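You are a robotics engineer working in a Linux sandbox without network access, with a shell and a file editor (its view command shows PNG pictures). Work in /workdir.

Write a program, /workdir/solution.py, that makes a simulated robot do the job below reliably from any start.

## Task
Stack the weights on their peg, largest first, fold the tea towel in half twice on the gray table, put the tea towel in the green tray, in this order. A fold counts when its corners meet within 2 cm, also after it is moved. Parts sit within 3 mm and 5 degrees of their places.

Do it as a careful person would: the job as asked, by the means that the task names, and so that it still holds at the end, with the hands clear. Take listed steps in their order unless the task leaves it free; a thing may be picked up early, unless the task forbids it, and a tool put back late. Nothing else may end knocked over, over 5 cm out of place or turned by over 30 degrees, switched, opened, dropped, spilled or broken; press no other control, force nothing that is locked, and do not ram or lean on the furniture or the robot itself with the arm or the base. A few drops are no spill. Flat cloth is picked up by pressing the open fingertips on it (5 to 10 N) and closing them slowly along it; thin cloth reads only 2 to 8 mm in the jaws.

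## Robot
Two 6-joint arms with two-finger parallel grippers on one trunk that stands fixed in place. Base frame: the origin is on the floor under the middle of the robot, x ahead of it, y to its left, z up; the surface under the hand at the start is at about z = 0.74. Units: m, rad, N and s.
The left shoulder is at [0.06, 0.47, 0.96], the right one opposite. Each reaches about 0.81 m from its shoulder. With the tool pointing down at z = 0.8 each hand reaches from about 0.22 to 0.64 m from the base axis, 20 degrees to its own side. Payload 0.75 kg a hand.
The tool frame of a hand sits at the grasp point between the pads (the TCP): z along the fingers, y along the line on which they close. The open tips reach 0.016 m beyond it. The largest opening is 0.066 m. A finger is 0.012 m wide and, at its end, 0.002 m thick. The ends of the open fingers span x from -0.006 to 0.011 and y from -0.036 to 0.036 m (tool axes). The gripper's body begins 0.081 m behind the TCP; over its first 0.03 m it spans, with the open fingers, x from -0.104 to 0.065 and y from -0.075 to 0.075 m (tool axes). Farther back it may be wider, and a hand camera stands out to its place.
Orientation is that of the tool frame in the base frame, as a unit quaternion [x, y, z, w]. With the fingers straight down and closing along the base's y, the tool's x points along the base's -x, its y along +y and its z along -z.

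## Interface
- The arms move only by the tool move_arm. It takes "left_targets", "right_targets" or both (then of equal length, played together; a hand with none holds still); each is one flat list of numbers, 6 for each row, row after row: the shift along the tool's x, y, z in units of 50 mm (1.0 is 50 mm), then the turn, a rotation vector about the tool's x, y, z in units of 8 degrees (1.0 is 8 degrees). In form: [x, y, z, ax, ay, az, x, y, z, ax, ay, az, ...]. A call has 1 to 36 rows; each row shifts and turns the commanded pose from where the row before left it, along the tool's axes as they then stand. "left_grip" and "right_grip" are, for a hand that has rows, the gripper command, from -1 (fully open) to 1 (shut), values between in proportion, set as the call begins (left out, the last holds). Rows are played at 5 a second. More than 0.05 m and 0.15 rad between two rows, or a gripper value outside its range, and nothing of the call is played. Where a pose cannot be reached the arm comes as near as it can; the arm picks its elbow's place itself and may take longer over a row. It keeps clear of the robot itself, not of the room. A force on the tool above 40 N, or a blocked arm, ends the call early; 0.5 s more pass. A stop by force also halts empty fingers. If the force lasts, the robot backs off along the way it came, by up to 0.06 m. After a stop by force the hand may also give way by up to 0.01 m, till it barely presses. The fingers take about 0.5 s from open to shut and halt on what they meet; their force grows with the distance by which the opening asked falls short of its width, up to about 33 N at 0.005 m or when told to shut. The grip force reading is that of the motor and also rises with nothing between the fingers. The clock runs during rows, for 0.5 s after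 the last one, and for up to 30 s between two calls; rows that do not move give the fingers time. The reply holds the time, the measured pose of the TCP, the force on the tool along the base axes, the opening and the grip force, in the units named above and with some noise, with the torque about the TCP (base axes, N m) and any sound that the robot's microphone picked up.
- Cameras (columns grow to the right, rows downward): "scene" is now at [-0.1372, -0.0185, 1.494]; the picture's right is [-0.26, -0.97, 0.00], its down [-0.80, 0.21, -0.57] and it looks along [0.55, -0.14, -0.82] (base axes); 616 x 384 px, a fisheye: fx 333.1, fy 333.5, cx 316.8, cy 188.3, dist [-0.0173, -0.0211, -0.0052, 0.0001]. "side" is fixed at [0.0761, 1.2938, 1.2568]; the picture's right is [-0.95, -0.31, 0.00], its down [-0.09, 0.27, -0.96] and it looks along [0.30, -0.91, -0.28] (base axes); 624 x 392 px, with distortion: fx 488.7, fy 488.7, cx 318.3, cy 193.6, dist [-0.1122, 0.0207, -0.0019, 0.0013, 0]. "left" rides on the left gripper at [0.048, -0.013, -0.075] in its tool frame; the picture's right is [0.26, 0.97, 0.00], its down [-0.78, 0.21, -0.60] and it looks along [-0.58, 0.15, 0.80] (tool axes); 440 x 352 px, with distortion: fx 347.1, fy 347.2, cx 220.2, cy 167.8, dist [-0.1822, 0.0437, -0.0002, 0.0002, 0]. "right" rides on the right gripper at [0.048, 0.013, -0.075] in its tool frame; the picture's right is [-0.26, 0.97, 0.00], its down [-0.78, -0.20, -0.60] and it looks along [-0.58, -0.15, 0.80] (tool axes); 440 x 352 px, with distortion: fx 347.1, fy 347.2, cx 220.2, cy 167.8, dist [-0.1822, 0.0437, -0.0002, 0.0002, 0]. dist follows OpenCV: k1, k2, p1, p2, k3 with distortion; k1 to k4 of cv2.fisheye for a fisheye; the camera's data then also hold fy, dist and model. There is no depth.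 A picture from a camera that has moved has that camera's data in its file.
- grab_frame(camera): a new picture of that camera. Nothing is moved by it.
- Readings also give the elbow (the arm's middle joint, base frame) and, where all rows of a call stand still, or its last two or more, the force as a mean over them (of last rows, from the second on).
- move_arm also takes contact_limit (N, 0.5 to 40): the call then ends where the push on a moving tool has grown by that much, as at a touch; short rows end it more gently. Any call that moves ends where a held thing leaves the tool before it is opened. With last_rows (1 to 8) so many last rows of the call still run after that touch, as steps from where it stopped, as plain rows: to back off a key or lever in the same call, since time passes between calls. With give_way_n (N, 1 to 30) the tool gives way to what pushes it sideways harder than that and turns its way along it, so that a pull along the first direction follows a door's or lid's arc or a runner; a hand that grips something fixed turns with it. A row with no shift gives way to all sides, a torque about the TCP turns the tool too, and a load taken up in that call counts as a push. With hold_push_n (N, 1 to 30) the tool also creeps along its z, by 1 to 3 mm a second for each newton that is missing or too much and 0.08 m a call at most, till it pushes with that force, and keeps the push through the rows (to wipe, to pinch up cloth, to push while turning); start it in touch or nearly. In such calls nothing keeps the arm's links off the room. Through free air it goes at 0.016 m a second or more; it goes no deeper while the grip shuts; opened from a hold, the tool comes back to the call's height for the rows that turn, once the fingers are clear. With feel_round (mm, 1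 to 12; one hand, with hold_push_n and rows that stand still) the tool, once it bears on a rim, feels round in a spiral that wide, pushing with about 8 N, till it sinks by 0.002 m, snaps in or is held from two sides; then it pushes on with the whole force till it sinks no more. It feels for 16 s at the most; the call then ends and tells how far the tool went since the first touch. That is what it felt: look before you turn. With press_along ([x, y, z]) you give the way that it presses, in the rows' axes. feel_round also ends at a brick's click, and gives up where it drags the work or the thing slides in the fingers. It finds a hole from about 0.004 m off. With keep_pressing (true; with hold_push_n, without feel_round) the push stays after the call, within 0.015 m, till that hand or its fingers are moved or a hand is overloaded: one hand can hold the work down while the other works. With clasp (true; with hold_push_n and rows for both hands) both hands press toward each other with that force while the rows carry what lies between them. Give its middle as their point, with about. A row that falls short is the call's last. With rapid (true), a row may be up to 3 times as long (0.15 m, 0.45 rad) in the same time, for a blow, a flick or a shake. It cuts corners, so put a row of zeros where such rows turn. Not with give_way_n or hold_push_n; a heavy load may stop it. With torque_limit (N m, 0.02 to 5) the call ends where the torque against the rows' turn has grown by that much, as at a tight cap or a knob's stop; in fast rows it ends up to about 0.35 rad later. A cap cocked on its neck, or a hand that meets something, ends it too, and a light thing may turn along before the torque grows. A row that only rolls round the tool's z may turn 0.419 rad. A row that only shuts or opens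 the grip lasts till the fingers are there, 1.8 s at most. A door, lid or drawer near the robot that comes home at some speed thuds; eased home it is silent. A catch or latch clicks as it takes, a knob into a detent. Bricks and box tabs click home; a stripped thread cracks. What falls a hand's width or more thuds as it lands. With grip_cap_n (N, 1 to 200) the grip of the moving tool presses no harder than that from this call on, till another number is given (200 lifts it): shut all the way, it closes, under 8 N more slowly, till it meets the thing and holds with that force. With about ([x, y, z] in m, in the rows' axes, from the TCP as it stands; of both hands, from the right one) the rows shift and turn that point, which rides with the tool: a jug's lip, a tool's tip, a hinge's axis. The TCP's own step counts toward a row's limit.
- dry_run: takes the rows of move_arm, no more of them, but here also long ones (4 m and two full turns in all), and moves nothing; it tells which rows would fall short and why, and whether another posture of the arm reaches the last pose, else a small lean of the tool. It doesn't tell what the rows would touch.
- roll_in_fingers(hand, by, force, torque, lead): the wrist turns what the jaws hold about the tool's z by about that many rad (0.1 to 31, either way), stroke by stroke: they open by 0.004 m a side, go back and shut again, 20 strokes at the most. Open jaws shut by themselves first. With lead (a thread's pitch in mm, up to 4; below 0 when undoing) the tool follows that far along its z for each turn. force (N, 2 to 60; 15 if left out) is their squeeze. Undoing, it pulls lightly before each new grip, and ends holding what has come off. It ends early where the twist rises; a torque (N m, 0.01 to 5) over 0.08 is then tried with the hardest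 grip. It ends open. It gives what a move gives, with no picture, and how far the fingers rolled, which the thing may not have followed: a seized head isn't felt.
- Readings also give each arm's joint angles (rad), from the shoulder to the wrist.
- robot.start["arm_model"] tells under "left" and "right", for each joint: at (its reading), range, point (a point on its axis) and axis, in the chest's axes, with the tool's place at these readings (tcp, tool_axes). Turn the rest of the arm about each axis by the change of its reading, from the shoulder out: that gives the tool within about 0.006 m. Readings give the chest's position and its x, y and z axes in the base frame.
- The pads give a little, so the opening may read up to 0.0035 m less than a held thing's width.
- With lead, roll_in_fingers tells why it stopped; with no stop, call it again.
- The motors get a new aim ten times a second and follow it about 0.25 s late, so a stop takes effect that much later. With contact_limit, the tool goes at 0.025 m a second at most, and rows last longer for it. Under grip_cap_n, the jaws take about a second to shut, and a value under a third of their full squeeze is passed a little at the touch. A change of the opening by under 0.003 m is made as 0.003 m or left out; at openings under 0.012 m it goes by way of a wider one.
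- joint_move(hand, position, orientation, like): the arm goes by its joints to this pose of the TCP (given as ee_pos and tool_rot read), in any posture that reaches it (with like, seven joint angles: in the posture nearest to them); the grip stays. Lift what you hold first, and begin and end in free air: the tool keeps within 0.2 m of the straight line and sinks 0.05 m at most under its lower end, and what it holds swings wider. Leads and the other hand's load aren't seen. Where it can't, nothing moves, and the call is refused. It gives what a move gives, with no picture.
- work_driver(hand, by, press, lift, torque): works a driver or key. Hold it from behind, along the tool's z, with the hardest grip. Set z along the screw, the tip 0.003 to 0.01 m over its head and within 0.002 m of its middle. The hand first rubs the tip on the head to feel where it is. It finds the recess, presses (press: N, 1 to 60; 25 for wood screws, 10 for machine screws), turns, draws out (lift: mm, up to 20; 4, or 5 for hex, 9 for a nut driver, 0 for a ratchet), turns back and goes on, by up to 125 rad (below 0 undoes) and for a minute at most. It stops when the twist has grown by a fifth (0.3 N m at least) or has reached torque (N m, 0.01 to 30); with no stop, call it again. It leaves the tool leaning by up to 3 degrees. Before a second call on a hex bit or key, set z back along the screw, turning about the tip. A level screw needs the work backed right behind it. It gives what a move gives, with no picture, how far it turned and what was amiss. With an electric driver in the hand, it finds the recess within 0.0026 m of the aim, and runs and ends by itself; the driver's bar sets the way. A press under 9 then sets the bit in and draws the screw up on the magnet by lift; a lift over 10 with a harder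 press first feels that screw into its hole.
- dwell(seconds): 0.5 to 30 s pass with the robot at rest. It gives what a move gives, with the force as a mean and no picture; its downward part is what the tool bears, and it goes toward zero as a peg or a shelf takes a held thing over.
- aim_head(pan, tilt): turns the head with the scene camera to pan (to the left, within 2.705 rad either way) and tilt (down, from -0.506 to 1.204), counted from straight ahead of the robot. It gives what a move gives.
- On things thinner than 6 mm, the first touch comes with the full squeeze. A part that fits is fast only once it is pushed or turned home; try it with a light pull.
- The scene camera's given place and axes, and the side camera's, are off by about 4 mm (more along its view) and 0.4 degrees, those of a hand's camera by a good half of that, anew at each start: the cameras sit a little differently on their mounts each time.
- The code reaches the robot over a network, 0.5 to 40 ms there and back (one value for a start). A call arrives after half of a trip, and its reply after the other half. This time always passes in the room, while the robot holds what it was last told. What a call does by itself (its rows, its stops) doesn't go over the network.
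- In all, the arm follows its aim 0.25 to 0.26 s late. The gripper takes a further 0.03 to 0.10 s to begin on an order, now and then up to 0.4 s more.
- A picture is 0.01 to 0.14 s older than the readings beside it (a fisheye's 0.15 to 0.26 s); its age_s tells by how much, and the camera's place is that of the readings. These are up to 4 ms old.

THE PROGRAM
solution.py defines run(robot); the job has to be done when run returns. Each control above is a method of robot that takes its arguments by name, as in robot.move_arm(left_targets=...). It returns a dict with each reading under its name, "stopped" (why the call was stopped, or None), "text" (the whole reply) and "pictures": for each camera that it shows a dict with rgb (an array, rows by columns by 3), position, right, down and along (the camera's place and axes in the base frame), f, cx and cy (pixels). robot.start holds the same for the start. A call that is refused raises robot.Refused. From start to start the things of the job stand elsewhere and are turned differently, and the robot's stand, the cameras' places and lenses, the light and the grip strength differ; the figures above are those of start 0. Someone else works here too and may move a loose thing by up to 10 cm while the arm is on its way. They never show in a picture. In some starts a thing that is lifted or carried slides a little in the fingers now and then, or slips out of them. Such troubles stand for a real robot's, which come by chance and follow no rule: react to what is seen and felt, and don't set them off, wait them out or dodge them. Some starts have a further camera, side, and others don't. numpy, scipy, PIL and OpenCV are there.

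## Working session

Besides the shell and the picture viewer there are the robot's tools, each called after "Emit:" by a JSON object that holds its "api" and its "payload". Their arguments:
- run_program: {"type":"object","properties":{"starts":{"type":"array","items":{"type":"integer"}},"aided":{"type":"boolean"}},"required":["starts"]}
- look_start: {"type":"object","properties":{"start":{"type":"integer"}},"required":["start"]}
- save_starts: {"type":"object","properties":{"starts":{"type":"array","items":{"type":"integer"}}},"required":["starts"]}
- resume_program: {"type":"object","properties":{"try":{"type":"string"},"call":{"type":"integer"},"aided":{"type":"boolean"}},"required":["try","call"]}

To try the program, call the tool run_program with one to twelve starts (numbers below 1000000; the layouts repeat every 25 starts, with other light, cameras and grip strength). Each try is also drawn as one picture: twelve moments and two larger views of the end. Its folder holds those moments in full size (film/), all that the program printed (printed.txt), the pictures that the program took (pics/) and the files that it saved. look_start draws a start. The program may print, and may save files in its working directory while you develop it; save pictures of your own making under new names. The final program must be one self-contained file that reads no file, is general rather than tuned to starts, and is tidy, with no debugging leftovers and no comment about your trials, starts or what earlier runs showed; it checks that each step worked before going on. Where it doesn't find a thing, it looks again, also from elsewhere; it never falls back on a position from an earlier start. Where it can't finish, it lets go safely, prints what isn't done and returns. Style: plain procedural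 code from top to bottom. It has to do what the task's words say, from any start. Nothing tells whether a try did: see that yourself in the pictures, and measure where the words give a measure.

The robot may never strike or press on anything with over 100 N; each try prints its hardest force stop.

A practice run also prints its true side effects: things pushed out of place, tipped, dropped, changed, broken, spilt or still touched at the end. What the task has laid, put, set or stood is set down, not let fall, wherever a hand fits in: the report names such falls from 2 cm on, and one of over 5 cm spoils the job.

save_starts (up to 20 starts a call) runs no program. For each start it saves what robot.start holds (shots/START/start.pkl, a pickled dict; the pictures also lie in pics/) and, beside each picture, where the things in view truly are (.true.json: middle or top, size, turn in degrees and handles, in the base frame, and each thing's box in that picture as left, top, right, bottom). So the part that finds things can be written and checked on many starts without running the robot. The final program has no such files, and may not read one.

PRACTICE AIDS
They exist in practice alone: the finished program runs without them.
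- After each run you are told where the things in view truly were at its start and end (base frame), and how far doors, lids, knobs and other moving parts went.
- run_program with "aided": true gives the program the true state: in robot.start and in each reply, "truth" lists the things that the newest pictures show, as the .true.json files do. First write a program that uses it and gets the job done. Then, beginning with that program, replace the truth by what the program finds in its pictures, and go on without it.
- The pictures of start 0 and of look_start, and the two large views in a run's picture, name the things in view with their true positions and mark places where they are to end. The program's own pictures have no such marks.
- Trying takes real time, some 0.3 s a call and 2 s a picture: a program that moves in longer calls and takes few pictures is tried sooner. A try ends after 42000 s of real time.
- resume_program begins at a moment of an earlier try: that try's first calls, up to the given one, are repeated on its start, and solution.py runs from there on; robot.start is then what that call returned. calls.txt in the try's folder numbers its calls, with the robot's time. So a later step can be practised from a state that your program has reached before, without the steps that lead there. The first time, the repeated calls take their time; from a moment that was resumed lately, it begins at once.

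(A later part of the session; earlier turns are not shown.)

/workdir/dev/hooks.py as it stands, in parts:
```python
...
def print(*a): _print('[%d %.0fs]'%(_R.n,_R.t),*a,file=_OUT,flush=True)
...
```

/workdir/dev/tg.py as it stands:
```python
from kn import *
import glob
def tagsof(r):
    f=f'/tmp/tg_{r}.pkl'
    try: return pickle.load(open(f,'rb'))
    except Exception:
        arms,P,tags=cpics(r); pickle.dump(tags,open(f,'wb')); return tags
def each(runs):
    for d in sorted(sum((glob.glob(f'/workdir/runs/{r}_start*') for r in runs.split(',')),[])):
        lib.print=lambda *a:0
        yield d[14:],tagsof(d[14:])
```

Emit:
{"api": "run_program", "payload": {"starts": [255,256,257,258,259,261,262,263,264,265,266,268], "aided": false}}

```text
start 255: the program ran to its end; ended at 414 s after 300 calls; force stops 0; side effects: none; picture: runs/065_start255/film.png
truly, at the start (base frame, m): peg stand middle [0.636, 0.272, 0.795], turned -80.0 degrees; blue pattern weight middle [0.335, 0.278, 0.753], turned -98.0 degrees; orange pattern weight middle [0.522, 0.19, 0.754], turned 65.0 degrees; purple pattern weight middle [0.47, 0.297, 0.756], turned 168.0 degrees; yellow pattern weight middle [0.568, 0.359, 0.756], turned -22.0 degrees; red pattern weight middle [0.376, 0.191, 0.752], turned -35.0 degrees; tea towel middle [0.521, -0.053, 0.741], its own corners [[0.359, 0.177, 0.741], [0.362, -0.266, 0.741], [0.677, -0.275, 0.742], [0.675, 0.168, 0.741]], 100% lying open; gray table top [0.682, -0.23, 0.74], turned 90.0 degrees; linen tray top [0.599, -0.489, 0.744], turned -84.0 degrees; weights board middle [0.502, 0.295, 0.744], turned 90.0 degrees
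truly, at the end (base frame, m): peg stand middle [0.633, 0.272, 0.795], turned -80.0 degrees; blue pattern weight middle [0.633, 0.272, 0.768], turned 29.0 degrees; orange pattern weight middle [0.634, 0.272, 0.782], turned 103.0 degrees; purple pattern weight middle [0.633, 0.273, 0.796], turned 171.0 degrees; yellow pattern weight middle [0.634, 0.272, 0.81], turned -27.0 degrees; red pattern weight middle [0.633, 0.272, 0.824], turned 18.0 degrees; tea towel middle [0.603, -0.497, 0.749], its own corners [[0.524, -0.389, 0.745], [0.526, -0.394, 0.749], [0.512, -0.403, 0.75], [0.524, -0.403, 0.745]], 26% lying open; gray table top [0.682, -0.23, 0.74], turned 90.0 degrees; linen tray top [0.599, -0.489, 0.744], turned -84.0 degrees
The weights are stacked and the folded tea towel lies in the tray.

start 256: the program ran to its end; ended at 442 s after 308 calls; force stops 0; side effects: none; picture: runs/065_start256/film.png
truly, at the start (base frame, m): peg stand middle [0.615, 0.306, 0.792], turned -143.0 degrees; blue pattern weight middle [0.395, 0.423, 0.756], turned 66.0 degrees; orange pattern weight middle [0.461, 0.315, 0.756], turned -173.0 degrees; purple pattern weight middle [0.288, 0.399, 0.754], turned 76.0 degrees; yellow pattern weight middle [0.573, 0.448, 0.756], turned -101.0 degrees; red pattern weight middle [0.506, 0.416, 0.756], turned -159.0 degrees; tea towel middle [0.471, 0.047, 0.741], its own corners [[0.309, 0.277, 0.741], [0.312, -0.166, 0.741], [0.627, -0.176, 0.742], [0.625, 0.268, 0.741]], 100% lying open; gray table top [0.632, -0.13, 0.74], turned 90.0 degrees; linen tray top [0.578, -0.355, 0.744], turned -108.0 degrees; weights board middle [0.444, 0.391, 0.744], turned 91.0 degrees
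truly, at the end (base frame, m): peg stand middle [0.579, 0.327, 0.795], turned -144.0 degrees; blue pattern weight middle [0.578, 0.327, 0.768], turned 58.0 degrees; orange pattern weight middle [0.578, 0.326, 0.782], turned -162.0 degrees; purple pattern weight middle [0.578, 0.327, 0.796], turned 173.0 degrees; yellow pattern weight middle [0.578, 0.326, 0.81], turned -114.0 degrees; red pattern weight middle [0.579, 0.326, 0.824], turned 175.0 degrees; tea towel middle [0.586, -0.365, 0.748], its own corners [[0.525, -0.247, 0.745], [0.529, -0.251, 0.749], [0.522, -0.245, 0.751], [0.522, -0.265, 0.745]], 26% lying open; gray table top [0.632, -0.13, 0.74], turned 90.0 degrees; linen tray top [0.578, -0.355, 0.744], turned -108.0 degrees; weights board middle [0.444, 0.391, 0.744], turned 91.0 degrees
The weights are stacked and the folded tea towel lies in the tray.

start 257: the program ran to its end; ended at 477 s after 330 calls; force stops 0; side effects: none; picture: runs/065_start257/film.png
truly, at the start (base frame, m): peg stand middle [0.614, 0.397, 0.793], turned 98.0 degrees; blue pattern weight middle [0.425, 0.473, 0.756], turned -80.0 degrees; orange pattern weight middle [0.384, 0.398, 0.756], turned 10.0 degrees; purple pattern weight middle [0.352, 0.485, 0.756], turned -63.0 degrees; yellow pattern weight middle [0.486, 0.329, 0.752], turned 12.0 degrees; red pattern weight middle [0.546, 0.526, 0.756], turned 92.0 degrees; tea towel middle [0.471, 0.097, 0.741], its own corners [[0.309, 0.327, 0.741], [0.311, -0.117, 0.741], [0.627, -0.126, 0.742], [0.625, 0.317, 0.741]], 100% lying open; gray table top [0.632, -0.08, 0.74], turned 90.0 degrees; linen tray top [0.494, -0.308, 0.744], turned -109.0 degrees; weights board middle [0.447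, 0.437, 0.744], turned 92.0 degrees; green tray middle [0.494, -0.308, 0.755], turned -109.0 degrees
truly, at the end (base frame, m): peg stand middle [0.572, 0.396, 0.795], turned 98.0 degrees; blue pattern weight middle [0.572, 0.395, 0.768], turned -89.0 degrees; orange pattern weight middle [0.573, 0.396, 0.782], turned 1.0 degrees; purple pattern weight middle [0.573, 0.395, 0.796], turned -117.0 degrees; yellow pattern weight middle [0.573, 0.396, 0.81], turned -89.0 degrees; red pattern weight middle [0.573, 0.396, 0.824], turned 76.0 degrees; tea towel middle [0.496, -0.307, 0.749], its own corners [[0.446, -0.184, 0.746], [0.446, -0.19, 0.749], [0.435, -0.19, 0.751], [0.443, -0.196, 0.745]], 26% lying open; gray table top [0.632, -0.08, 0.74], turned 90.0 degrees; linen tray top [0.494, -0.308, 0.744], turned -109.0 degrees; weights board middle [0.447, 0.437, 0.744], turned 92.0 degrees
The weights are stacked and the folded tea towel lies in the tray.

start 258: the program ran to its end; ended at 442 s after 301 calls; force stops 0; side effects: none; picture: runs/065_start258/film.png
truly, at the start (base frame, m): peg stand middle [0.597, 0.278, 0.792], turned -97.0 degrees; blue pattern weight middle [0.297, 0.421, 0.755], turned 11.0 degrees; orange pattern weight middle [0.418, 0.283, 0.753], turned -77.0 degrees; purple pattern weight middle [0.289, 0.319, 0.753], turned -33.0 degrees; yellow pattern weight middle [0.443, 0.368, 0.756], turned 48.0 degrees; red pattern weight middle [0.541, 0.384, 0.756], turned -114.0 degrees; tea towel middle [0.471, 0.047, 0.741], its own corners [[0.309, 0.277, 0.741], [0.312, -0.166, 0.741], [0.627, -0.176, 0.742], [0.625, 0.267, 0.741]], 100% lying open; gray table top [0.632, -0.13, 0.74], turned 90.0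 degrees; linen tray top [0.594, -0.373, 0.744], turned -68.0 degrees; weights board middle [0.452, 0.395, 0.744], turned 90.0 degrees
truly, at the end (base frame, m): peg stand middle [0.593, 0.32, 0.795], turned -99.0 degrees; blue pattern weight middle [0.594, 0.321, 0.768], turned -126.0 degrees; orange pattern weight middle [0.592, 0.32, 0.782], turned -31.0 degrees; purple pattern weight middle [0.593, 0.32, 0.796], turned 105.0 degrees; yellow pattern weight middle [0.593, 0.321, 0.81], turned 48.0 degrees; red pattern weight middle [0.594, 0.32, 0.824], turned -120.0 degrees; tea towel middle [0.606, -0.368, 0.748], its own corners [[0.507, -0.276, 0.745], [0.512, -0.282, 0.749], [0.501, -0.289, 0.751], [0.509, -0.289, 0.745]], 27% lying open; gray table top [0.632, -0.13, 0.74], turned 90.0 degrees; linen tray top [0.594, -0.373, 0.744], turned -68.0 degrees; weights board middle [0.452, 0.395, 0.744], turned 90.0 degrees
The weights are stacked and the folded tea towel lies in the tray.

start 259: the program ran to its end; ended at 419 s after 303 calls; force stops 0; side effects: none; picture: runs/065_start259/film.png
truly, at the start (base frame, m): peg stand middle [0.317, 0.406, 0.795], turned -172.0 degrees; blue pattern weight middle [0.456, 0.31, 0.756], turned -177.0 degrees; orange pattern weight middle [0.614, 0.393, 0.753], turned 12.0 degrees; purple pattern weight middle [0.338, 0.278, 0.756], turned -174.0 degrees; yellow pattern weight middle [0.613, 0.316, 0.753], turned -90.0 degrees; red pattern weight middle [0.427, 0.252, 0.756], turned -97.0 degrees; tea towel middle [0.479, -0.013, 0.741], its own corners [[0.314, 0.214, 0.741], [0.323, -0.229, 0.741], [0.638, -0.233, 0.742], [0.63, 0.209, 0.741]], 100% lying open; gray table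 top [0.632, -0.18, 0.74], turned 90.0 degrees; linen tray top [0.591, -0.407, 0.744], turned -66.0 degrees; weights board middle [0.452, 0.345, 0.744], turned 90.0 degrees
truly, at the end (base frame, m): peg stand middle [0.316, 0.404, 0.795], turned -172.0 degrees; blue pattern weight middle [0.316, 0.404, 0.768], turned -141.0 degrees; orange pattern weight middle [0.316, 0.403, 0.782], turned -3.0 degrees; purple pattern weight middle [0.316, 0.404, 0.796], turned -147.0 degrees; yellow pattern weight middle [0.316, 0.403, 0.81], turned -135.0 degrees; red pattern weight middle [0.316, 0.403, 0.824], turned -81.0 degrees; tea towel middle [0.6, -0.403, 0.749], its own corners [[0.493, -0.322, 0.745], [0.495, -0.333, 0.749], [0.488, -0.336, 0.751], [0.495, -0.336, 0.745]], 26% lying open; gray table top [0.632, -0.18, 0.74], turned 90.0 degrees; linen tray top [0.591, -0.407, 0.744], turned -66.0 degrees; weights board middle [0.452, 0.345, 0.744], turned 90.0 degrees
The weights are stacked and the folded tea towel lies in the tray.

start 261: the program ran to its end; ended at 450 s after 321 calls; force stops 0; side effects: none; picture: runs/065_start261/film.png
truly, at the start (base frame, m): peg stand middle [0.39, 0.308, 0.795], turned -174.0 degrees; blue pattern weight middle [0.549, 0.372, 0.756], turned 79.0 degrees; orange pattern weight middle [0.292, 0.283, 0.753], turned 88.0 degrees; purple pattern weight middle [0.522, 0.444, 0.756], turned 96.0 degrees; yellow pattern weight middle [0.381, 0.467, 0.756], turned 126.0 degrees; red pattern weight middle [0.452, 0.431, 0.756], turned 19.0 degrees; tea towel middle [0.421, 0.047, 0.741], its own corners [[0.259, 0.277, 0.741], [0.262, -0.166, 0.741], [0.577, -0.176, 0.742], [0.575, 0.268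, 0.741]], 100% lying open; gray table top [0.582, -0.13, 0.74], turned 90.0 degrees; linen tray top [0.44, -0.371, 0.744], turned -74.0 degrees; weights board middle [0.402, 0.395, 0.744], turned 90.0 degrees; green tray middle [0.44, -0.371, 0.755], turned -74.0 degrees
truly, at the end (base frame, m): peg stand middle [0.388, 0.334, 0.795], turned -175.0 degrees; blue pattern weight middle [0.389, 0.333, 0.768], turned 77.0 degrees; orange pattern weight middle [0.388, 0.333, 0.782], turned 130.0 degrees; purple pattern weight middle [0.388, 0.333, 0.796], turned 76.0 degrees; yellow pattern weight middle [0.389, 0.333, 0.81], turned 86.0 degrees; red pattern weight middle [0.389, 0.334, 0.824], turned 2.0 degrees; tea towel middle [0.448, -0.365, 0.748], its own corners [[0.361, -0.262, 0.745], [0.362, -0.271, 0.749], [0.356, -0.271, 0.751], [0.362, -0.277, 0.745]], 26% lying open; gray table top [0.582, -0.13, 0.74], turned 90.0 degrees; linen tray top [0.44, -0.371, 0.744], turned -74.0 degrees; weights board middle [0.402, 0.395, 0.744], turned 90.0 degrees; green tray middle [0.44, -0.371, 0.755], turned -74.0 degrees
The weights are stacked and the folded tea towel lies in the tray.

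start 262: the program ran to its end; ended at 453 s after 324 calls; force stops 0; side effects: none; picture: runs/065_start262/film.png
truly, at the start (base frame, m): peg stand middle [0.652, 0.342, 0.793], turned 28.0 degrees; blue pattern weight middle [0.345, 0.386, 0.756], turned -30.0 degrees; orange pattern weight middle [0.475, 0.317, 0.756], turned -153.0 degrees; purple pattern weight middle [0.536, 0.41, 0.756], turned -98.0 degrees; yellow pattern weight middle [0.332, 0.3, 0.755], turned -79.0 degrees; red pattern weight middle [0.411, 0.282, 0.752], turned 14.0 degrees; tea towel middle [0.521, 0.047, 0.741], its own corners [[0.359, 0.277, 0.741], [0.362, -0.166, 0.741], [0.677, -0.175, 0.742], [0.675, 0.268, 0.741]], 100% lying open; gray table top [0.682, -0.13, 0.74], turned 90.0 degrees; linen tray top [0.616, -0.373, 0.744], turned -103.0 degrees; weights board middle [0.483, 0.393, 0.744], turned 92.0 degrees
truly, at the end (base frame, m): peg stand middle [0.615, 0.345, 0.795], turned 28.0 degrees; blue pattern weight middle [0.614, 0.344, 0.768], turned -69.0 degrees; orange pattern weight middle [0.616, 0.344, 0.782], turned -145.0 degrees; purple pattern weight middle [0.615, 0.344, 0.796], turned -85.0 degrees; yellow pattern weight middle [0.614, 0.344, 0.81], turned 70.0 degrees; red pattern weight middle [0.615, 0.345, 0.824], turned 73.0 degrees; tea towel middle [0.619, -0.369, 0.749], its own corners [[0.542, -0.259, 0.745], [0.549, -0.266, 0.749], [0.542, -0.264, 0.751], [0.541, -0.274, 0.745]], 26% lying open; gray table top [0.682, -0.13, 0.74], turned 90.0 degrees; linen tray top [0.616, -0.373, 0.744], turned -103.0 degrees; weights board middle [0.483, 0.393, 0.744], turned 92.0 degrees
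The weights are stacked and the folded tea towel lies in the tray.

start 263: the program ran to its end; ended at 401 s after 289 calls; force stops 0; side effects: none; picture: runs/065_start263/film.png
truly, at the start (base frame, m): peg stand middle [0.38, 0.297, 0.795], turned -177.0 degrees; blue pattern weight middle [0.484, 0.281, 0.756], turned -167.0 degrees; orange pattern weight middle [0.391, 0.135, 0.755], turned 71.0 degrees; purple pattern weight middle [0.299, 0.328, 0.756], turned 85.0 degrees; yellow pattern weight middle [0.292, 0.262, 0.756], turned -17.0 degrees; red pattern weight middle [0.565, 0.159, 0.754], turned -138.0 degrees; tea towel middle [0.421, -0.103, 0.741], its own corners [[0.259, 0.127, 0.741], [0.261, -0.317, 0.741], [0.577, -0.326, 0.742], [0.575, 0.117, 0.741]], 100% lying open; gray table top [0.582, -0.28, 0.74], turned 90.0 degrees; linen tray top [0.483, -0.544, 0.744], turned -67.0 degrees; weights board middle [0.413, 0.234, 0.744], turned 87.0 degrees
truly, at the end (base frame, m): peg stand middle [0.38, 0.296, 0.795], turned -177.0 degrees; blue pattern weight middle [0.38, 0.295, 0.768], turned 170.0 degrees; orange pattern weight middle [0.381, 0.295, 0.782], turned 106.0 degrees; purple pattern weight middle [0.38, 0.295, 0.796], turned 66.0 degrees; yellow pattern weight middle [0.38, 0.295, 0.81], turned -62.0 degrees; red pattern weight middle [0.38, 0.295, 0.824], turned 166.0 degrees; tea towel middle [0.489, -0.541, 0.749], its own corners [[0.389, -0.452, 0.745], [0.395, -0.457, 0.749], [0.389, -0.456, 0.751], [0.39, -0.468, 0.745]], 26% lying open; gray table top [0.582, -0.28, 0.74], turned 90.0 degrees; linen tray top [0.483, -0.544, 0.744], turned -67.0 degrees; green tray middle [0.483, -0.544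, 0.755], turned -67.0 degrees
The weights are stacked and the folded tea towel lies in the tray.

start 264: the program ran to its end; ended at 471 s after 327 calls; force stops 0; side effects: none; picture: runs/065_start264/film.png
truly, at the start (base frame, m): peg stand middle [0.629, 0.264, 0.793], turned -1.0 degrees; blue pattern weight middle [0.313, 0.407, 0.755], turned -5.0 degrees; orange pattern weight middle [0.522, 0.409, 0.756], turned -117.0 degrees; purple pattern weight middle [0.415, 0.357, 0.756], turned -51.0 degrees; yellow pattern weight middle [0.476, 0.285, 0.756], turned -121.0 degrees; red pattern weight middle [0.619, 0.445, 0.753], turned -106.0 degrees; tea towel middle [0.471, -0.003, 0.741], its own corners [[0.309, 0.227, 0.741], [0.312, -0.216, 0.741], [0.627, -0.226, 0.742], [0.625, 0.218, 0.741]], 100% lying open; gray table top [0.632, -0.18, 0.74], turned 90.0 degrees; linen tray top [0.606, -0.42, 0.744], turned -65.0 degrees; weights board middle [0.468, 0.346, 0.744], turned 90.0 degrees
truly, at the end (base frame, m): peg stand middle [0.593, 0.285, 0.795], turned -2.0 degrees; blue pattern weight middle [0.594, 0.286, 0.768], turned 121.0 degrees; orange pattern weight middle [0.592, 0.285, 0.782], turned -152.0 degrees; purple pattern weight middle [0.592, 0.285, 0.796], turned -54.0 degrees; yellow pattern weight middle [0.593, 0.285, 0.81], turned -116.0 degrees; tea towel middle [0.623, -0.42, 0.75], its own corners [[0.523, -0.335, 0.746], [0.528, -0.342, 0.749], [0.52, -0.339, 0.751], [0.524, -0.342, 0.745]], 26% lying open; gray table top [0.632, -0.18, 0.74], turned 90.0 degrees; linen tray top [0.606, -0.42, 0.744], turned -65.0 degrees
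The weights are stacked and the folded tea towel lies in the tray.

start 265: the program ran to its end; ended at 474 s after 328 calls; force stops 0; side effects: none; picture: runs/065_start265/film.png
truly, at the start (base frame, m): peg stand middle [0.54, 0.232, 0.793], turned 91.0 degrees; blue pattern weight middle [0.32, 0.391, 0.756], turned 89.0 degrees; orange pattern weight middle [0.369, 0.316, 0.756], turned 165.0 degrees; purple pattern weight middle [0.29, 0.321, 0.756], turned 108.0 degrees; yellow pattern weight middle [0.407, 0.428, 0.756], turned -141.0 degrees; red pattern weight middle [0.301, 0.257, 0.756], turned 171.0 degrees; tea towel middle [0.421, -0.003, 0.741], its own corners [[0.259, 0.227, 0.741], [0.261, -0.217, 0.741], [0.577, -0.226, 0.742], [0.575, 0.217, 0.741]], 100% lying open; gray table top [0.582, -0.18, 0.74], turned 90.0 degrees; linen tray top [0.437, -0.404, 0.744], turned -102.0 degrees; weights board middle [0.419, 0.344, 0.744], turned 89.0 degrees; green tray middle [0.437, -0.404, 0.755], turned -102.0 degrees
truly, at the end (base frame, m): peg stand middle [0.543, 0.275, 0.795], turned 93.0 degrees; blue pattern weight middle [0.543, 0.276, 0.768], turned 23.0 degrees; orange pattern weight middle [0.542, 0.275, 0.782], turned 169.0 degrees; purple pattern weight middle [0.543, 0.276, 0.796], turned -180.0 degrees; yellow pattern weight middle [0.543, 0.275, 0.81], turned -157.0 degrees; red pattern weight middle [0.543, 0.275, 0.824], turned -168.0 degrees; tea towel middle [0.44, -0.397, 0.748], its own corners [[0.383, -0.274, 0.746], [0.384, -0.283, 0.748], [0.373, -0.284, 0.751], [0.383, -0.287, 0.745]], 26% lying open; gray table top [0.582, -0.18, 0.74], turned 90.0 degrees; linen tray top [0.437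, -0.404, 0.744], turned -102.0 degrees; green tray middle [0.437, -0.404, 0.755], turned -102.0 degrees; weights board middle [0.418, 0.344, 0.744], turned 89.0 degrees
The weights are stacked and the folded tea towel lies in the tray.

start 266: the program ran to its end; ended at 524 s after 370 calls; force stops 0; side effects: none; picture: runs/065_start266/film.png
truly, at the start (base frame, m): peg stand middle [0.615, 0.343, 0.793], turned 163.0 degrees; blue pattern weight middle [0.293, 0.385, 0.754], turned 150.0 degrees; orange pattern weight middle [0.488, 0.294, 0.756], turned 99.0 degrees; purple pattern weight middle [0.285, 0.233, 0.747], turned 142.0 degrees; yellow pattern weight middle [0.381, 0.373, 0.756], turned -18.0 degrees; red pattern weight middle [0.499, 0.365, 0.756], turned 148.0 degrees; tea towel middle [0.471, -0.003, 0.741], its own corners [[0.309, 0.227, 0.741], [0.312, -0.216, 0.741], [0.627, -0.226, 0.742], [0.625, 0.218, 0.741]], 100% lying open; gray table top [0.632, -0.18, 0.74], turned 90.0 degrees; linen tray top [0.599, -0.422, 0.744], turned -93.0 degrees; weights board middle [0.452, 0.345, 0.744], turned 90.0 degrees
truly, at the end (base frame, m): peg stand middle [0.583, 0.343, 0.795], turned 161.0 degrees; blue pattern weight middle [0.582, 0.342, 0.768], turned 24.0 degrees; orange pattern weight middle [0.582, 0.343, 0.782], turned 82.0 degrees; purple pattern weight middle [0.582, 0.342, 0.796], turned 126.0 degrees; yellow pattern weight middle [0.582, 0.342, 0.81], turned -23.0 degrees; red pattern weight middle [0.582, 0.343, 0.824], turned 166.0 degrees; tea towel middle [0.605, -0.421, 0.748], its own corners [[0.537, -0.302, 0.745], [0.541, -0.309, 0.749], [0.53, -0.314, 0.751], [0.542, -0.318, 0.745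]], 27% lying open; gray table top [0.632, -0.18, 0.74], turned 90.0 degrees; linen tray top [0.599, -0.422, 0.744], turned -93.0 degrees; weights board middle [0.452, 0.345, 0.744], turned 90.0 degrees
The weights are stacked and the folded tea towel lies in the tray.

start 268: the program ran to its end; ended at 502 s after 354 calls; force stops 0; side effects: none; picture: runs/065_start268/film.png
truly, at the start (base frame, m): peg stand middle [0.617, 0.402, 0.793], turned -54.0 degrees; blue pattern weight middle [0.306, 0.373, 0.756], turned -26.0 degrees; orange pattern weight middle [0.439, 0.3, 0.756], turned 90.0 degrees; purple pattern weight middle [0.3, 0.244, 0.754], turned 97.0 degrees; yellow pattern weight middle [0.423, 0.403, 0.756], turned -178.0 degrees; red pattern weight middle [0.464, 0.233, 0.747], turned -128.0 degrees; tea towel middle [0.471, -0.003, 0.741], its own corners [[0.309, 0.227, 0.741], [0.312, -0.216, 0.741], [0.627, -0.226, 0.742], [0.625, 0.218, 0.741]], 100% lying open; gray table top [0.632, -0.18, 0.74], turned 90.0 degrees; linen tray top [0.521, -0.4, 0.744], turned -86.0 degrees; weights board middle [0.454, 0.345, 0.744], turned 90.0 degrees
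truly, at the end (base frame, m): peg stand middle [0.585, 0.399, 0.795], turned -54.0 degrees; blue pattern weight middle [0.585, 0.399, 0.768], turned -76.0 degrees; orange pattern weight middle [0.585, 0.399, 0.782], turned 106.0 degrees; purple pattern weight middle [0.584, 0.399, 0.796], turned 119.0 degrees; yellow pattern weight middle [0.584, 0.399, 0.81], turned 180.0 degrees; red pattern weight middle [0.584, 0.399, 0.824], turned -115.0 degrees; tea towel middle [0.522, -0.396, 0.748], its own corners [[0.431, -0.295, 0.745], [0.438, -0.304, 0.749], [0.43, -0.305, 0.751], [0.431, -0.308, 0.745]], 26% lying open; gray table top [0.632, -0.18, 0.74], turned 90.0 degrees; linen tray top [0.521, -0.4, 0.744], turned -86.0 degrees; green tray middle [0.521, -0.4, 0.755], turned -86.0 degrees; weights board middle [0.455, 0.345, 0.744], turned 90.0 degrees
The weights are stacked and the folded tea towel lies in the tray.
```

```bash
cd /workdir && cmp solution.py final_065.py; cat > dev/sp.py <<'E'
import numpy as np,sys
for l in sys.stdin:
    s,c=l.split(None,1); C=np.array(eval(c))*1000; D=np.linalg.norm(C[:,None]-C,axis=2)
    print(s,'max %.1f'%D.max(),'| 03 %.0f 12 %.0f 01 %.0f 23 %.0f 02 %.0f 13 %.0f'%(D[0,3],D[1,2],D[0,1],D[2,3],D[0,2],D[1,3]))
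E
python3 dev/sp.py <<'E'
255 [[0.524, -0.389, 0.745], [0.526, -0.394, 0.749], [0.512, -0.403, 0.75], [0.524, -0.403, 0.745]]
256 [[0.525, -0.247, 0.745], [0.529, -0.251, 0.749], [0.522, -0.245, 0.751], [0.522, -0.265, 0.745]]
257 [[0.446, -0.184, 0.746], [0.446, -0.19, 0.749], [0.435, -0.19, 0.751], [0.443, -0.196, 0.745]]
258 [[0.507, -0.276, 0.745], [0.512, -0.282, 0.749], [0.501, -0.289, 0.751], [0.509, -0.289, 0.745]]
259 [[0.493, -0.322, 0.745], [0.495, -0.333, 0.749], [0.488, -0.336, 0.751], [0.495, -0.336, 0.745]]
261 [[0.361, -0.262, 0.745], [0.362, -0.271, 0.749], [0.356, -0.271, 0.751], [0.362, -0.277, 0.745]]
262 [[0.542, -0.259, 0.745], [0.549, -0.266, 0.749], [0.542, -0.264, 0.751], [0.541, -0.274, 0.745]]
263 [[0.389, -0.452, 0.745], [0.395, -0.457, 0.749], [0.389, -0.456, 0.751], [0.39, -0.468, 0.745]]
264 [[0.523, -0.335, 0.746], [0.528, -0.342, 0.749], [0.52, -0.339, 0.751], [0.524, -0.342, 0.745]]
265 [[0.383, -0.274, 0.746], [0.384, -0.283, 0.748], [0.373, -0.284, 0.751], [0.383, -0.287, 0.745]]
266 [[0.537, -0.302, 0.745], [0.541, -0.309, 0.749], [0.53, -0.314, 0.751], [0.542, -0.318, 0.745]]
268 [[0.431, -0.295, 0.745], [0.438, -0.304, 0.749], [0.43, -0.305, 0.751], [0.431, -0.308, 0.745]]
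E
ls runs/065_start264 runs/065_start264/film
```

```text
255 max 19.1 | 03 14 12 17 01 7 23 13 02 19 13 10
256 max 20.9 | 03 18 12 9 01 7 23 21 02 7 13 16
257 max 13.5 | 03 12 12 11 01 7 23 12 02 13 13 8
258 max 15.5 | 03 13 12 13 01 9 23 10 02 16 13 9
259 max 16.0 | 03 14 12 8 01 12 23 9 02 16 13 5
261 max 15.0 | 03 15 12 6 01 10 23 10 02 12 13 7
262 max 15.0 | 03 15 12 8 01 11 23 12 02 8 13 12
263 max 16.0 | 03 16 12 6 01 9 23 13 02 7 13 13
264 max 9.1 | 03 7 12 9 01 9 23 8 02 7 13 6
265 max 15.0 | 03 13 12 11 01 9 23 12 02 15 13 5
266 max 16.8 | 03 17 12 12 01 9 23 14 02 15 13 10
268 max 13.0 | 03 13 12 8 01 12 23 7 02 12 13 9
runs/065_start264:
calls.txt
film
film.png
pics
printed.txt
solution.py

runs/065_start264/film:
00_0s.png
01_36s.png
02_60s.png
03_85s.png
04_126s.png
05_179s.png
06_251s.png
07_330s.png
08_396s.png
09_410s.png
10_458s.png
11_471s.png
```

View /workdir/runs/065_start264/film.png

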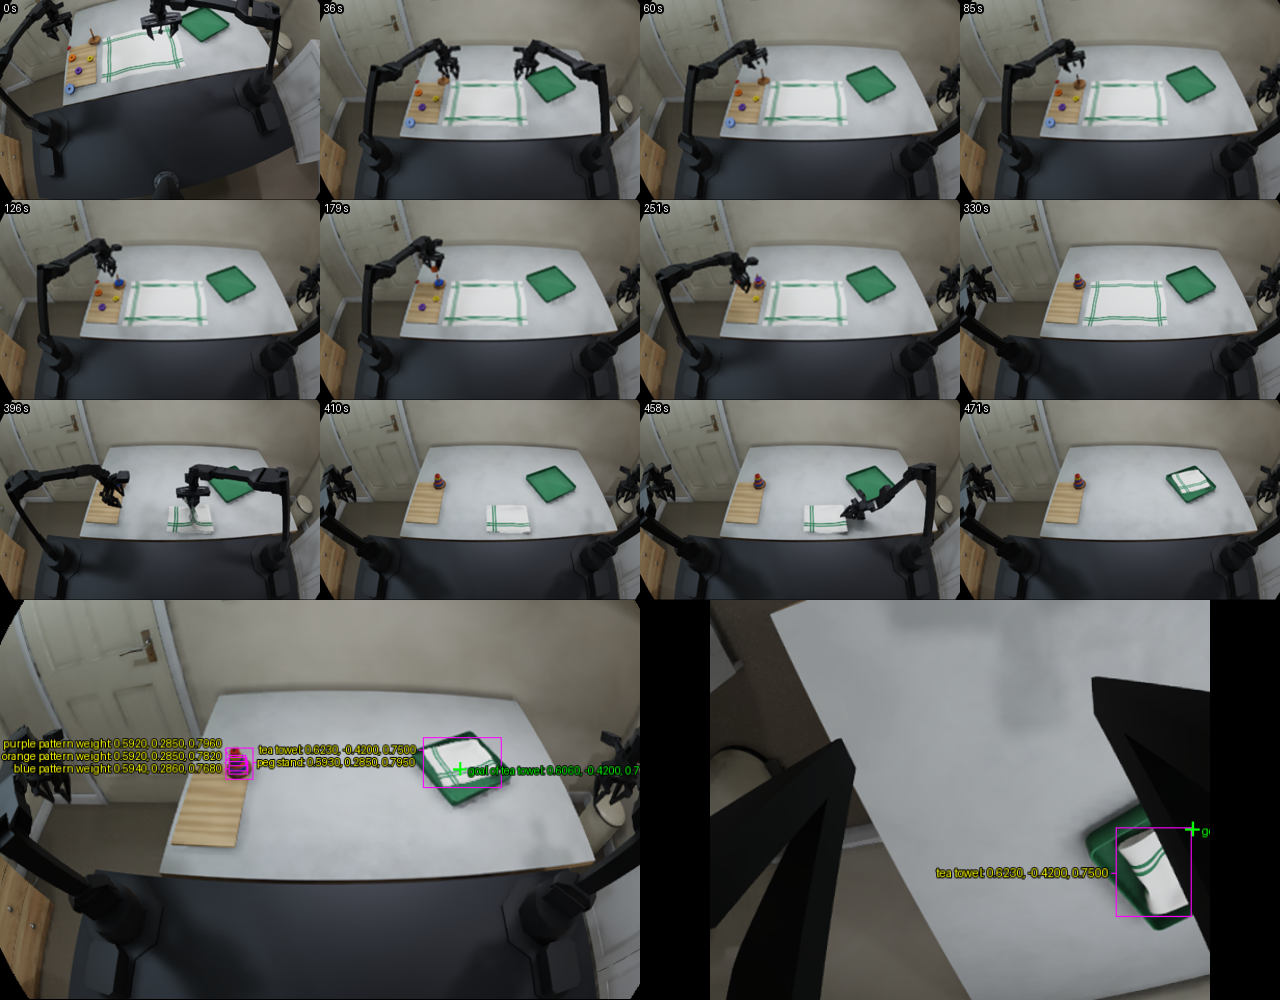

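```bash
cd /workdir && python3 - <<'E'
import cv2,numpy as np
a=cv2.imread('runs/065_start264/film/11_471s.png'); print(a.shape)
h,w=a.shape[:2]; cx,cy=int(w*238/640),int(h*165/400)
A=cv2.resize(a[cy-40:cy+40,cx-50:cx+50],(600,480),interpolation=cv2.INTER_CUBIC)
b=cv2.imread('runs/065_start256/film/11_442s.png'); h,w=b.shape[:2]
B=cv2.resize(b[int(h*.25):int(h*.65),int(w*.55):int(w*.87)],(600,480),interpolation=cv2.INTER_CUBIC)
cv2.imwrite('view/a.png',np.hstack([A,B]))
E
cd dev; cat t_p.py; python3 t_p.py 052,053,056 fold2,t-shut,tray 2>&1 | tail -45
```

```text
(400, 640, 3)
# corner positions in the packet frame at the tags, relative to C0
from tg import *
for r,T in each(sys.argv[1]):
    if 'tray' not in T: continue
    o=[r.replace('_start',':')]
    for t in sys.argv[2].split(','):
        if t not in T: o.append(t+' -'); continue
        C=T[t]['C']; c=np.array(T[t]['T']['centre'])
        y=unit((C.mean(0)-c)*[1,1,0]); y=turn(-.62*UP)@y; x=np.cross(y,UP); D=(C-C[0])@np.c_[x,y]
        o.append(t+' '+' '.join('%3d,%3d'%tuple(np.round(D[k]*1000)) for k in(3,1,2))+' s%.0f'%(1000*np.linalg.norm(C[:,None]-C,axis=2).max()))
    print(' | '.join(o),'yaw%.0f'%np.degrees(bearing(x)), 'nudged' in T)
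052:208 | fold2  -1,-13  11,  0   7,  5 s21 | t-shut  -2,-14  10, -1   6,  5 s22 | tray  -3,-17   6, -3   0,  1 s19 yaw17 False
052:213 | fold2   1,-13   4,-11  -2, -6 s13 | t-shut   1,-13   4,-11  -3, -6 s13 | tray  -2,-15   0,-10  -7,-10 s15 yaw15 False
052:216 | fold2   2,-14   6, -7   1, -4 s14 | t-shut   2,-14   5, -7  -1, -5 s14 | tray   3,-15   5, -9  -6,-12 s15 yaw-6 False
052:220 | fold2   1,-11   6, -7   0,  0 s13 | t-shut   1,-12   6, -7  -2, -2 s12 | tray   1,-12   3, -9  -8,-11 s15 yaw-3 False
052:221 | fold2  -2,-13   4, -9  -4, -4 s13 | t-shut  -2,-12   4, -8  -4, -3 s12 | tray  -2,-13   2, -9 -10,-12 s17 yaw-1 False
052:222 | fold2   0,-12   5, -8  -2, -3 s12 | t-shut  -1,-13   5, -8  -3, -4 s13 | tray  -1,-14   2, -9  -8, -9 s14 yaw-8 False
052:223 | fold2  -4,-13   5, -7   0, -1 s14 | t-shut  -3,-13   5, -7   0, -1 s14 | tray  -4,-16   4, -5  -3, -3 s16 yaw23 False
052:224 | fold2   0,-13   6, -8   0, -3 s13 | t-shut  -1,-14   5, -8   0, -3 s14 | tray  -1,-14   5, -8  -7,-12 s15 yaw3 False
052:225 | fold2  -1,-13   4, -8  -3,  4 s18 | t-shut  -1,-13   5, -8  -2,  4 s18 | tray  -1,-15   1, -9  -7,  1 s18 yaw-8 False
052:226 | fold2   0,-13  18, -6  13,  0 s21 | t-shut  -1,-13  18, -5  13,  0 s21 | tray   0,-16  18, -5  11, -2 s22 yaw-4 False
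052:227 | fold2  -1,-14   5,-10  -3, -3 s14 | t-shut  -1,-14   5,-10  -4, -4 s14 | tray   0,-15   2,-11  -8,-10 s15 yaw-8 False
052:228 | fold2  -1,-12   5, -8  -2, -4 s12 | t-shut  -1,-12   5, -7  -3, -3 s12 | tray  -1,-13   4, -8  -8, -9 s14 yaw15 False
053:226 | fold2  -1,-13   8, -6  -1, -1 s14 | t-shut  -2,-13   7, -6  -4, -4 s13 | tray   0,-13   4, -9 -10,-13 s18 yaw-2 False
053:229 | fold2   0,-13   4, -9  -2, -5 s13 | t-shut   0,-13   5, -9  -1, -5 s13 | tray  -1,-14   3,-10  -5,-14 s16 yaw6 False
053:230 | fold2  -1,-13   7, -6   2, -1 s14 | t-shut  -1,-13   6, -6   1, -1 s14 | tray   0,-16   5, -6  -2, -3 s16 yaw6 False
053:231 | fold2   3,-12   3, -7  -3, -3 s12 | t-shut   3,-12   4, -6  -4, -4 s12 | tray   2,-14   3, -7  -8, -9 s14 yaw-6 False
053:232 | fold2   0,-11   3, -6  -5, -3 s12 | t-shut   0,-12   2, -6  -6, -4 s12 | tray   0,-12   2, -7  -7, -8 s12 yaw-2 False
053:233 | fold2  -2,-12   6, -8   0, -3 s12 | t-shut  -2,-12   6, -8  -1, -3 s12 | tray  -2,-13   6, -8  -5, -8 s13 yaw19 False
053:234 | fold2  -1,-12   4, -8  -4, -4 s12 | t-shut  -2,-12   4, -8  -4, -4 s12 | tray  -3,-14   2, -9  -9,-10 s15 yaw21 False
053:236 | fold2   3,-14   6, -7   2, -5 s14 | t-shut   2,-14   5, -7   1, -5 s14 | tray   0,-15   2,-10  -5,-10 s15 yaw11 True
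053:237 | fold2  -1,-13   9, -6   5, -3 s14 | t-shut  -1,-14   9, -6   4, -4 s14 | tray   0,-16  10, -6   2, -7 s16 yaw-2 False
053:238 | fold2   1,-13   1,-11  -3, -6 s13 | t-shut   1,-13   1,-12  -4, -7 s13 | tray  -2,-14   0,-10  -5, -9 s14 yaw12 False
053:239 | fold2   2,-13   6, -8   0, -6 s13 | t-shut   2,-13   6, -8   0, -7 s13 | tray  -1,-15   7, -8  -1,-10 s15 yaw16 False
056:242 | fold2  -1,-12   7, -5   0,  0 s14 | t-shut  -2,-12   7, -5   0,  0 s14 | tray   2,-16   5, -6  -4, -3 s16 yaw-8 False
056:244 | fold2   0,-13   7, -7   2, -3 s13 | t-shut   1,-14   7, -7   2, -4 s14 | tray   0,-12   6, -8  -4,-11 s13 yaw3 False
056:245 | fold2  -1,-13   6, -6   1, -1 s14 | t-shut  -1,-13   6, -7   1, -1 s14 | tray  -1,-14   5, -7  -4, -5 s14 yaw-1 False
056:246 | fold2  -1,-13   7,-10   1, -5 s13 | t-shut  -1,-13   7, -9   1, -6 s13 | tray   0,-14   5,-11  -4,-11 s14 yaw-4 False
056:248 | fold2   0,-11   3, -8  -6, -3 s12 | t-shut   0,-11   4, -8  -6, -4 s12 | tray  -2,-13   1,-10 -12,-12 s18 yaw23 False
056:249 | fold2  -1,-13   5, -6   1,  0 s14 | t-shut  -1,-14   5, -7   1, -1 s14 | tray  -1,-14   3,-10  -7,-13 s16 yaw-3 False
056:250 | fold2  -2,-13   5,-10  -2, -6 s13 | t-shut  -2,-12   5, -9  -3, -6 s12 | tray  -1,-12   3,-10  -6, -9 s13 yaw-12 False
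056:251 | fold2   3,-13   7, -7   3, -3 s13 | t-shut   2,-13   7, -7   2, -4 s13 | tray   3,-11   4, -9  -4,-12 s14 yaw-1 False
056:252 | fold2  -2,-12   5,-11   3,-104 s104 | t-shut  -3,-12   4,-11  -1,-105 s105 | tray   1,-14   4,-10   1, -7 s14 yaw-7 False
056:253 | fold2  -2,-12   5, -8   1, -3 s12 | t-shut  -2,-12   5, -8   1, -3 s12 | tray  -1,-13   4, -9  -4, -9 s13 yaw15 False
056:254 | fold2   1,-14   4, -9  -2, -4 s14 | t-shut   1,-14   4, -9  -3, -4 s14 | tray  -1,-15   3,-11  -9,-14 s17 yaw11 False
056:260 | fold2   3,-12   3,-11  -1,-11 s13 | t-shut   3,-12   3,-11  -2,-11 s13 | tray   4,-10   1,-12  -7,-15 s17 yaw-13 False
```

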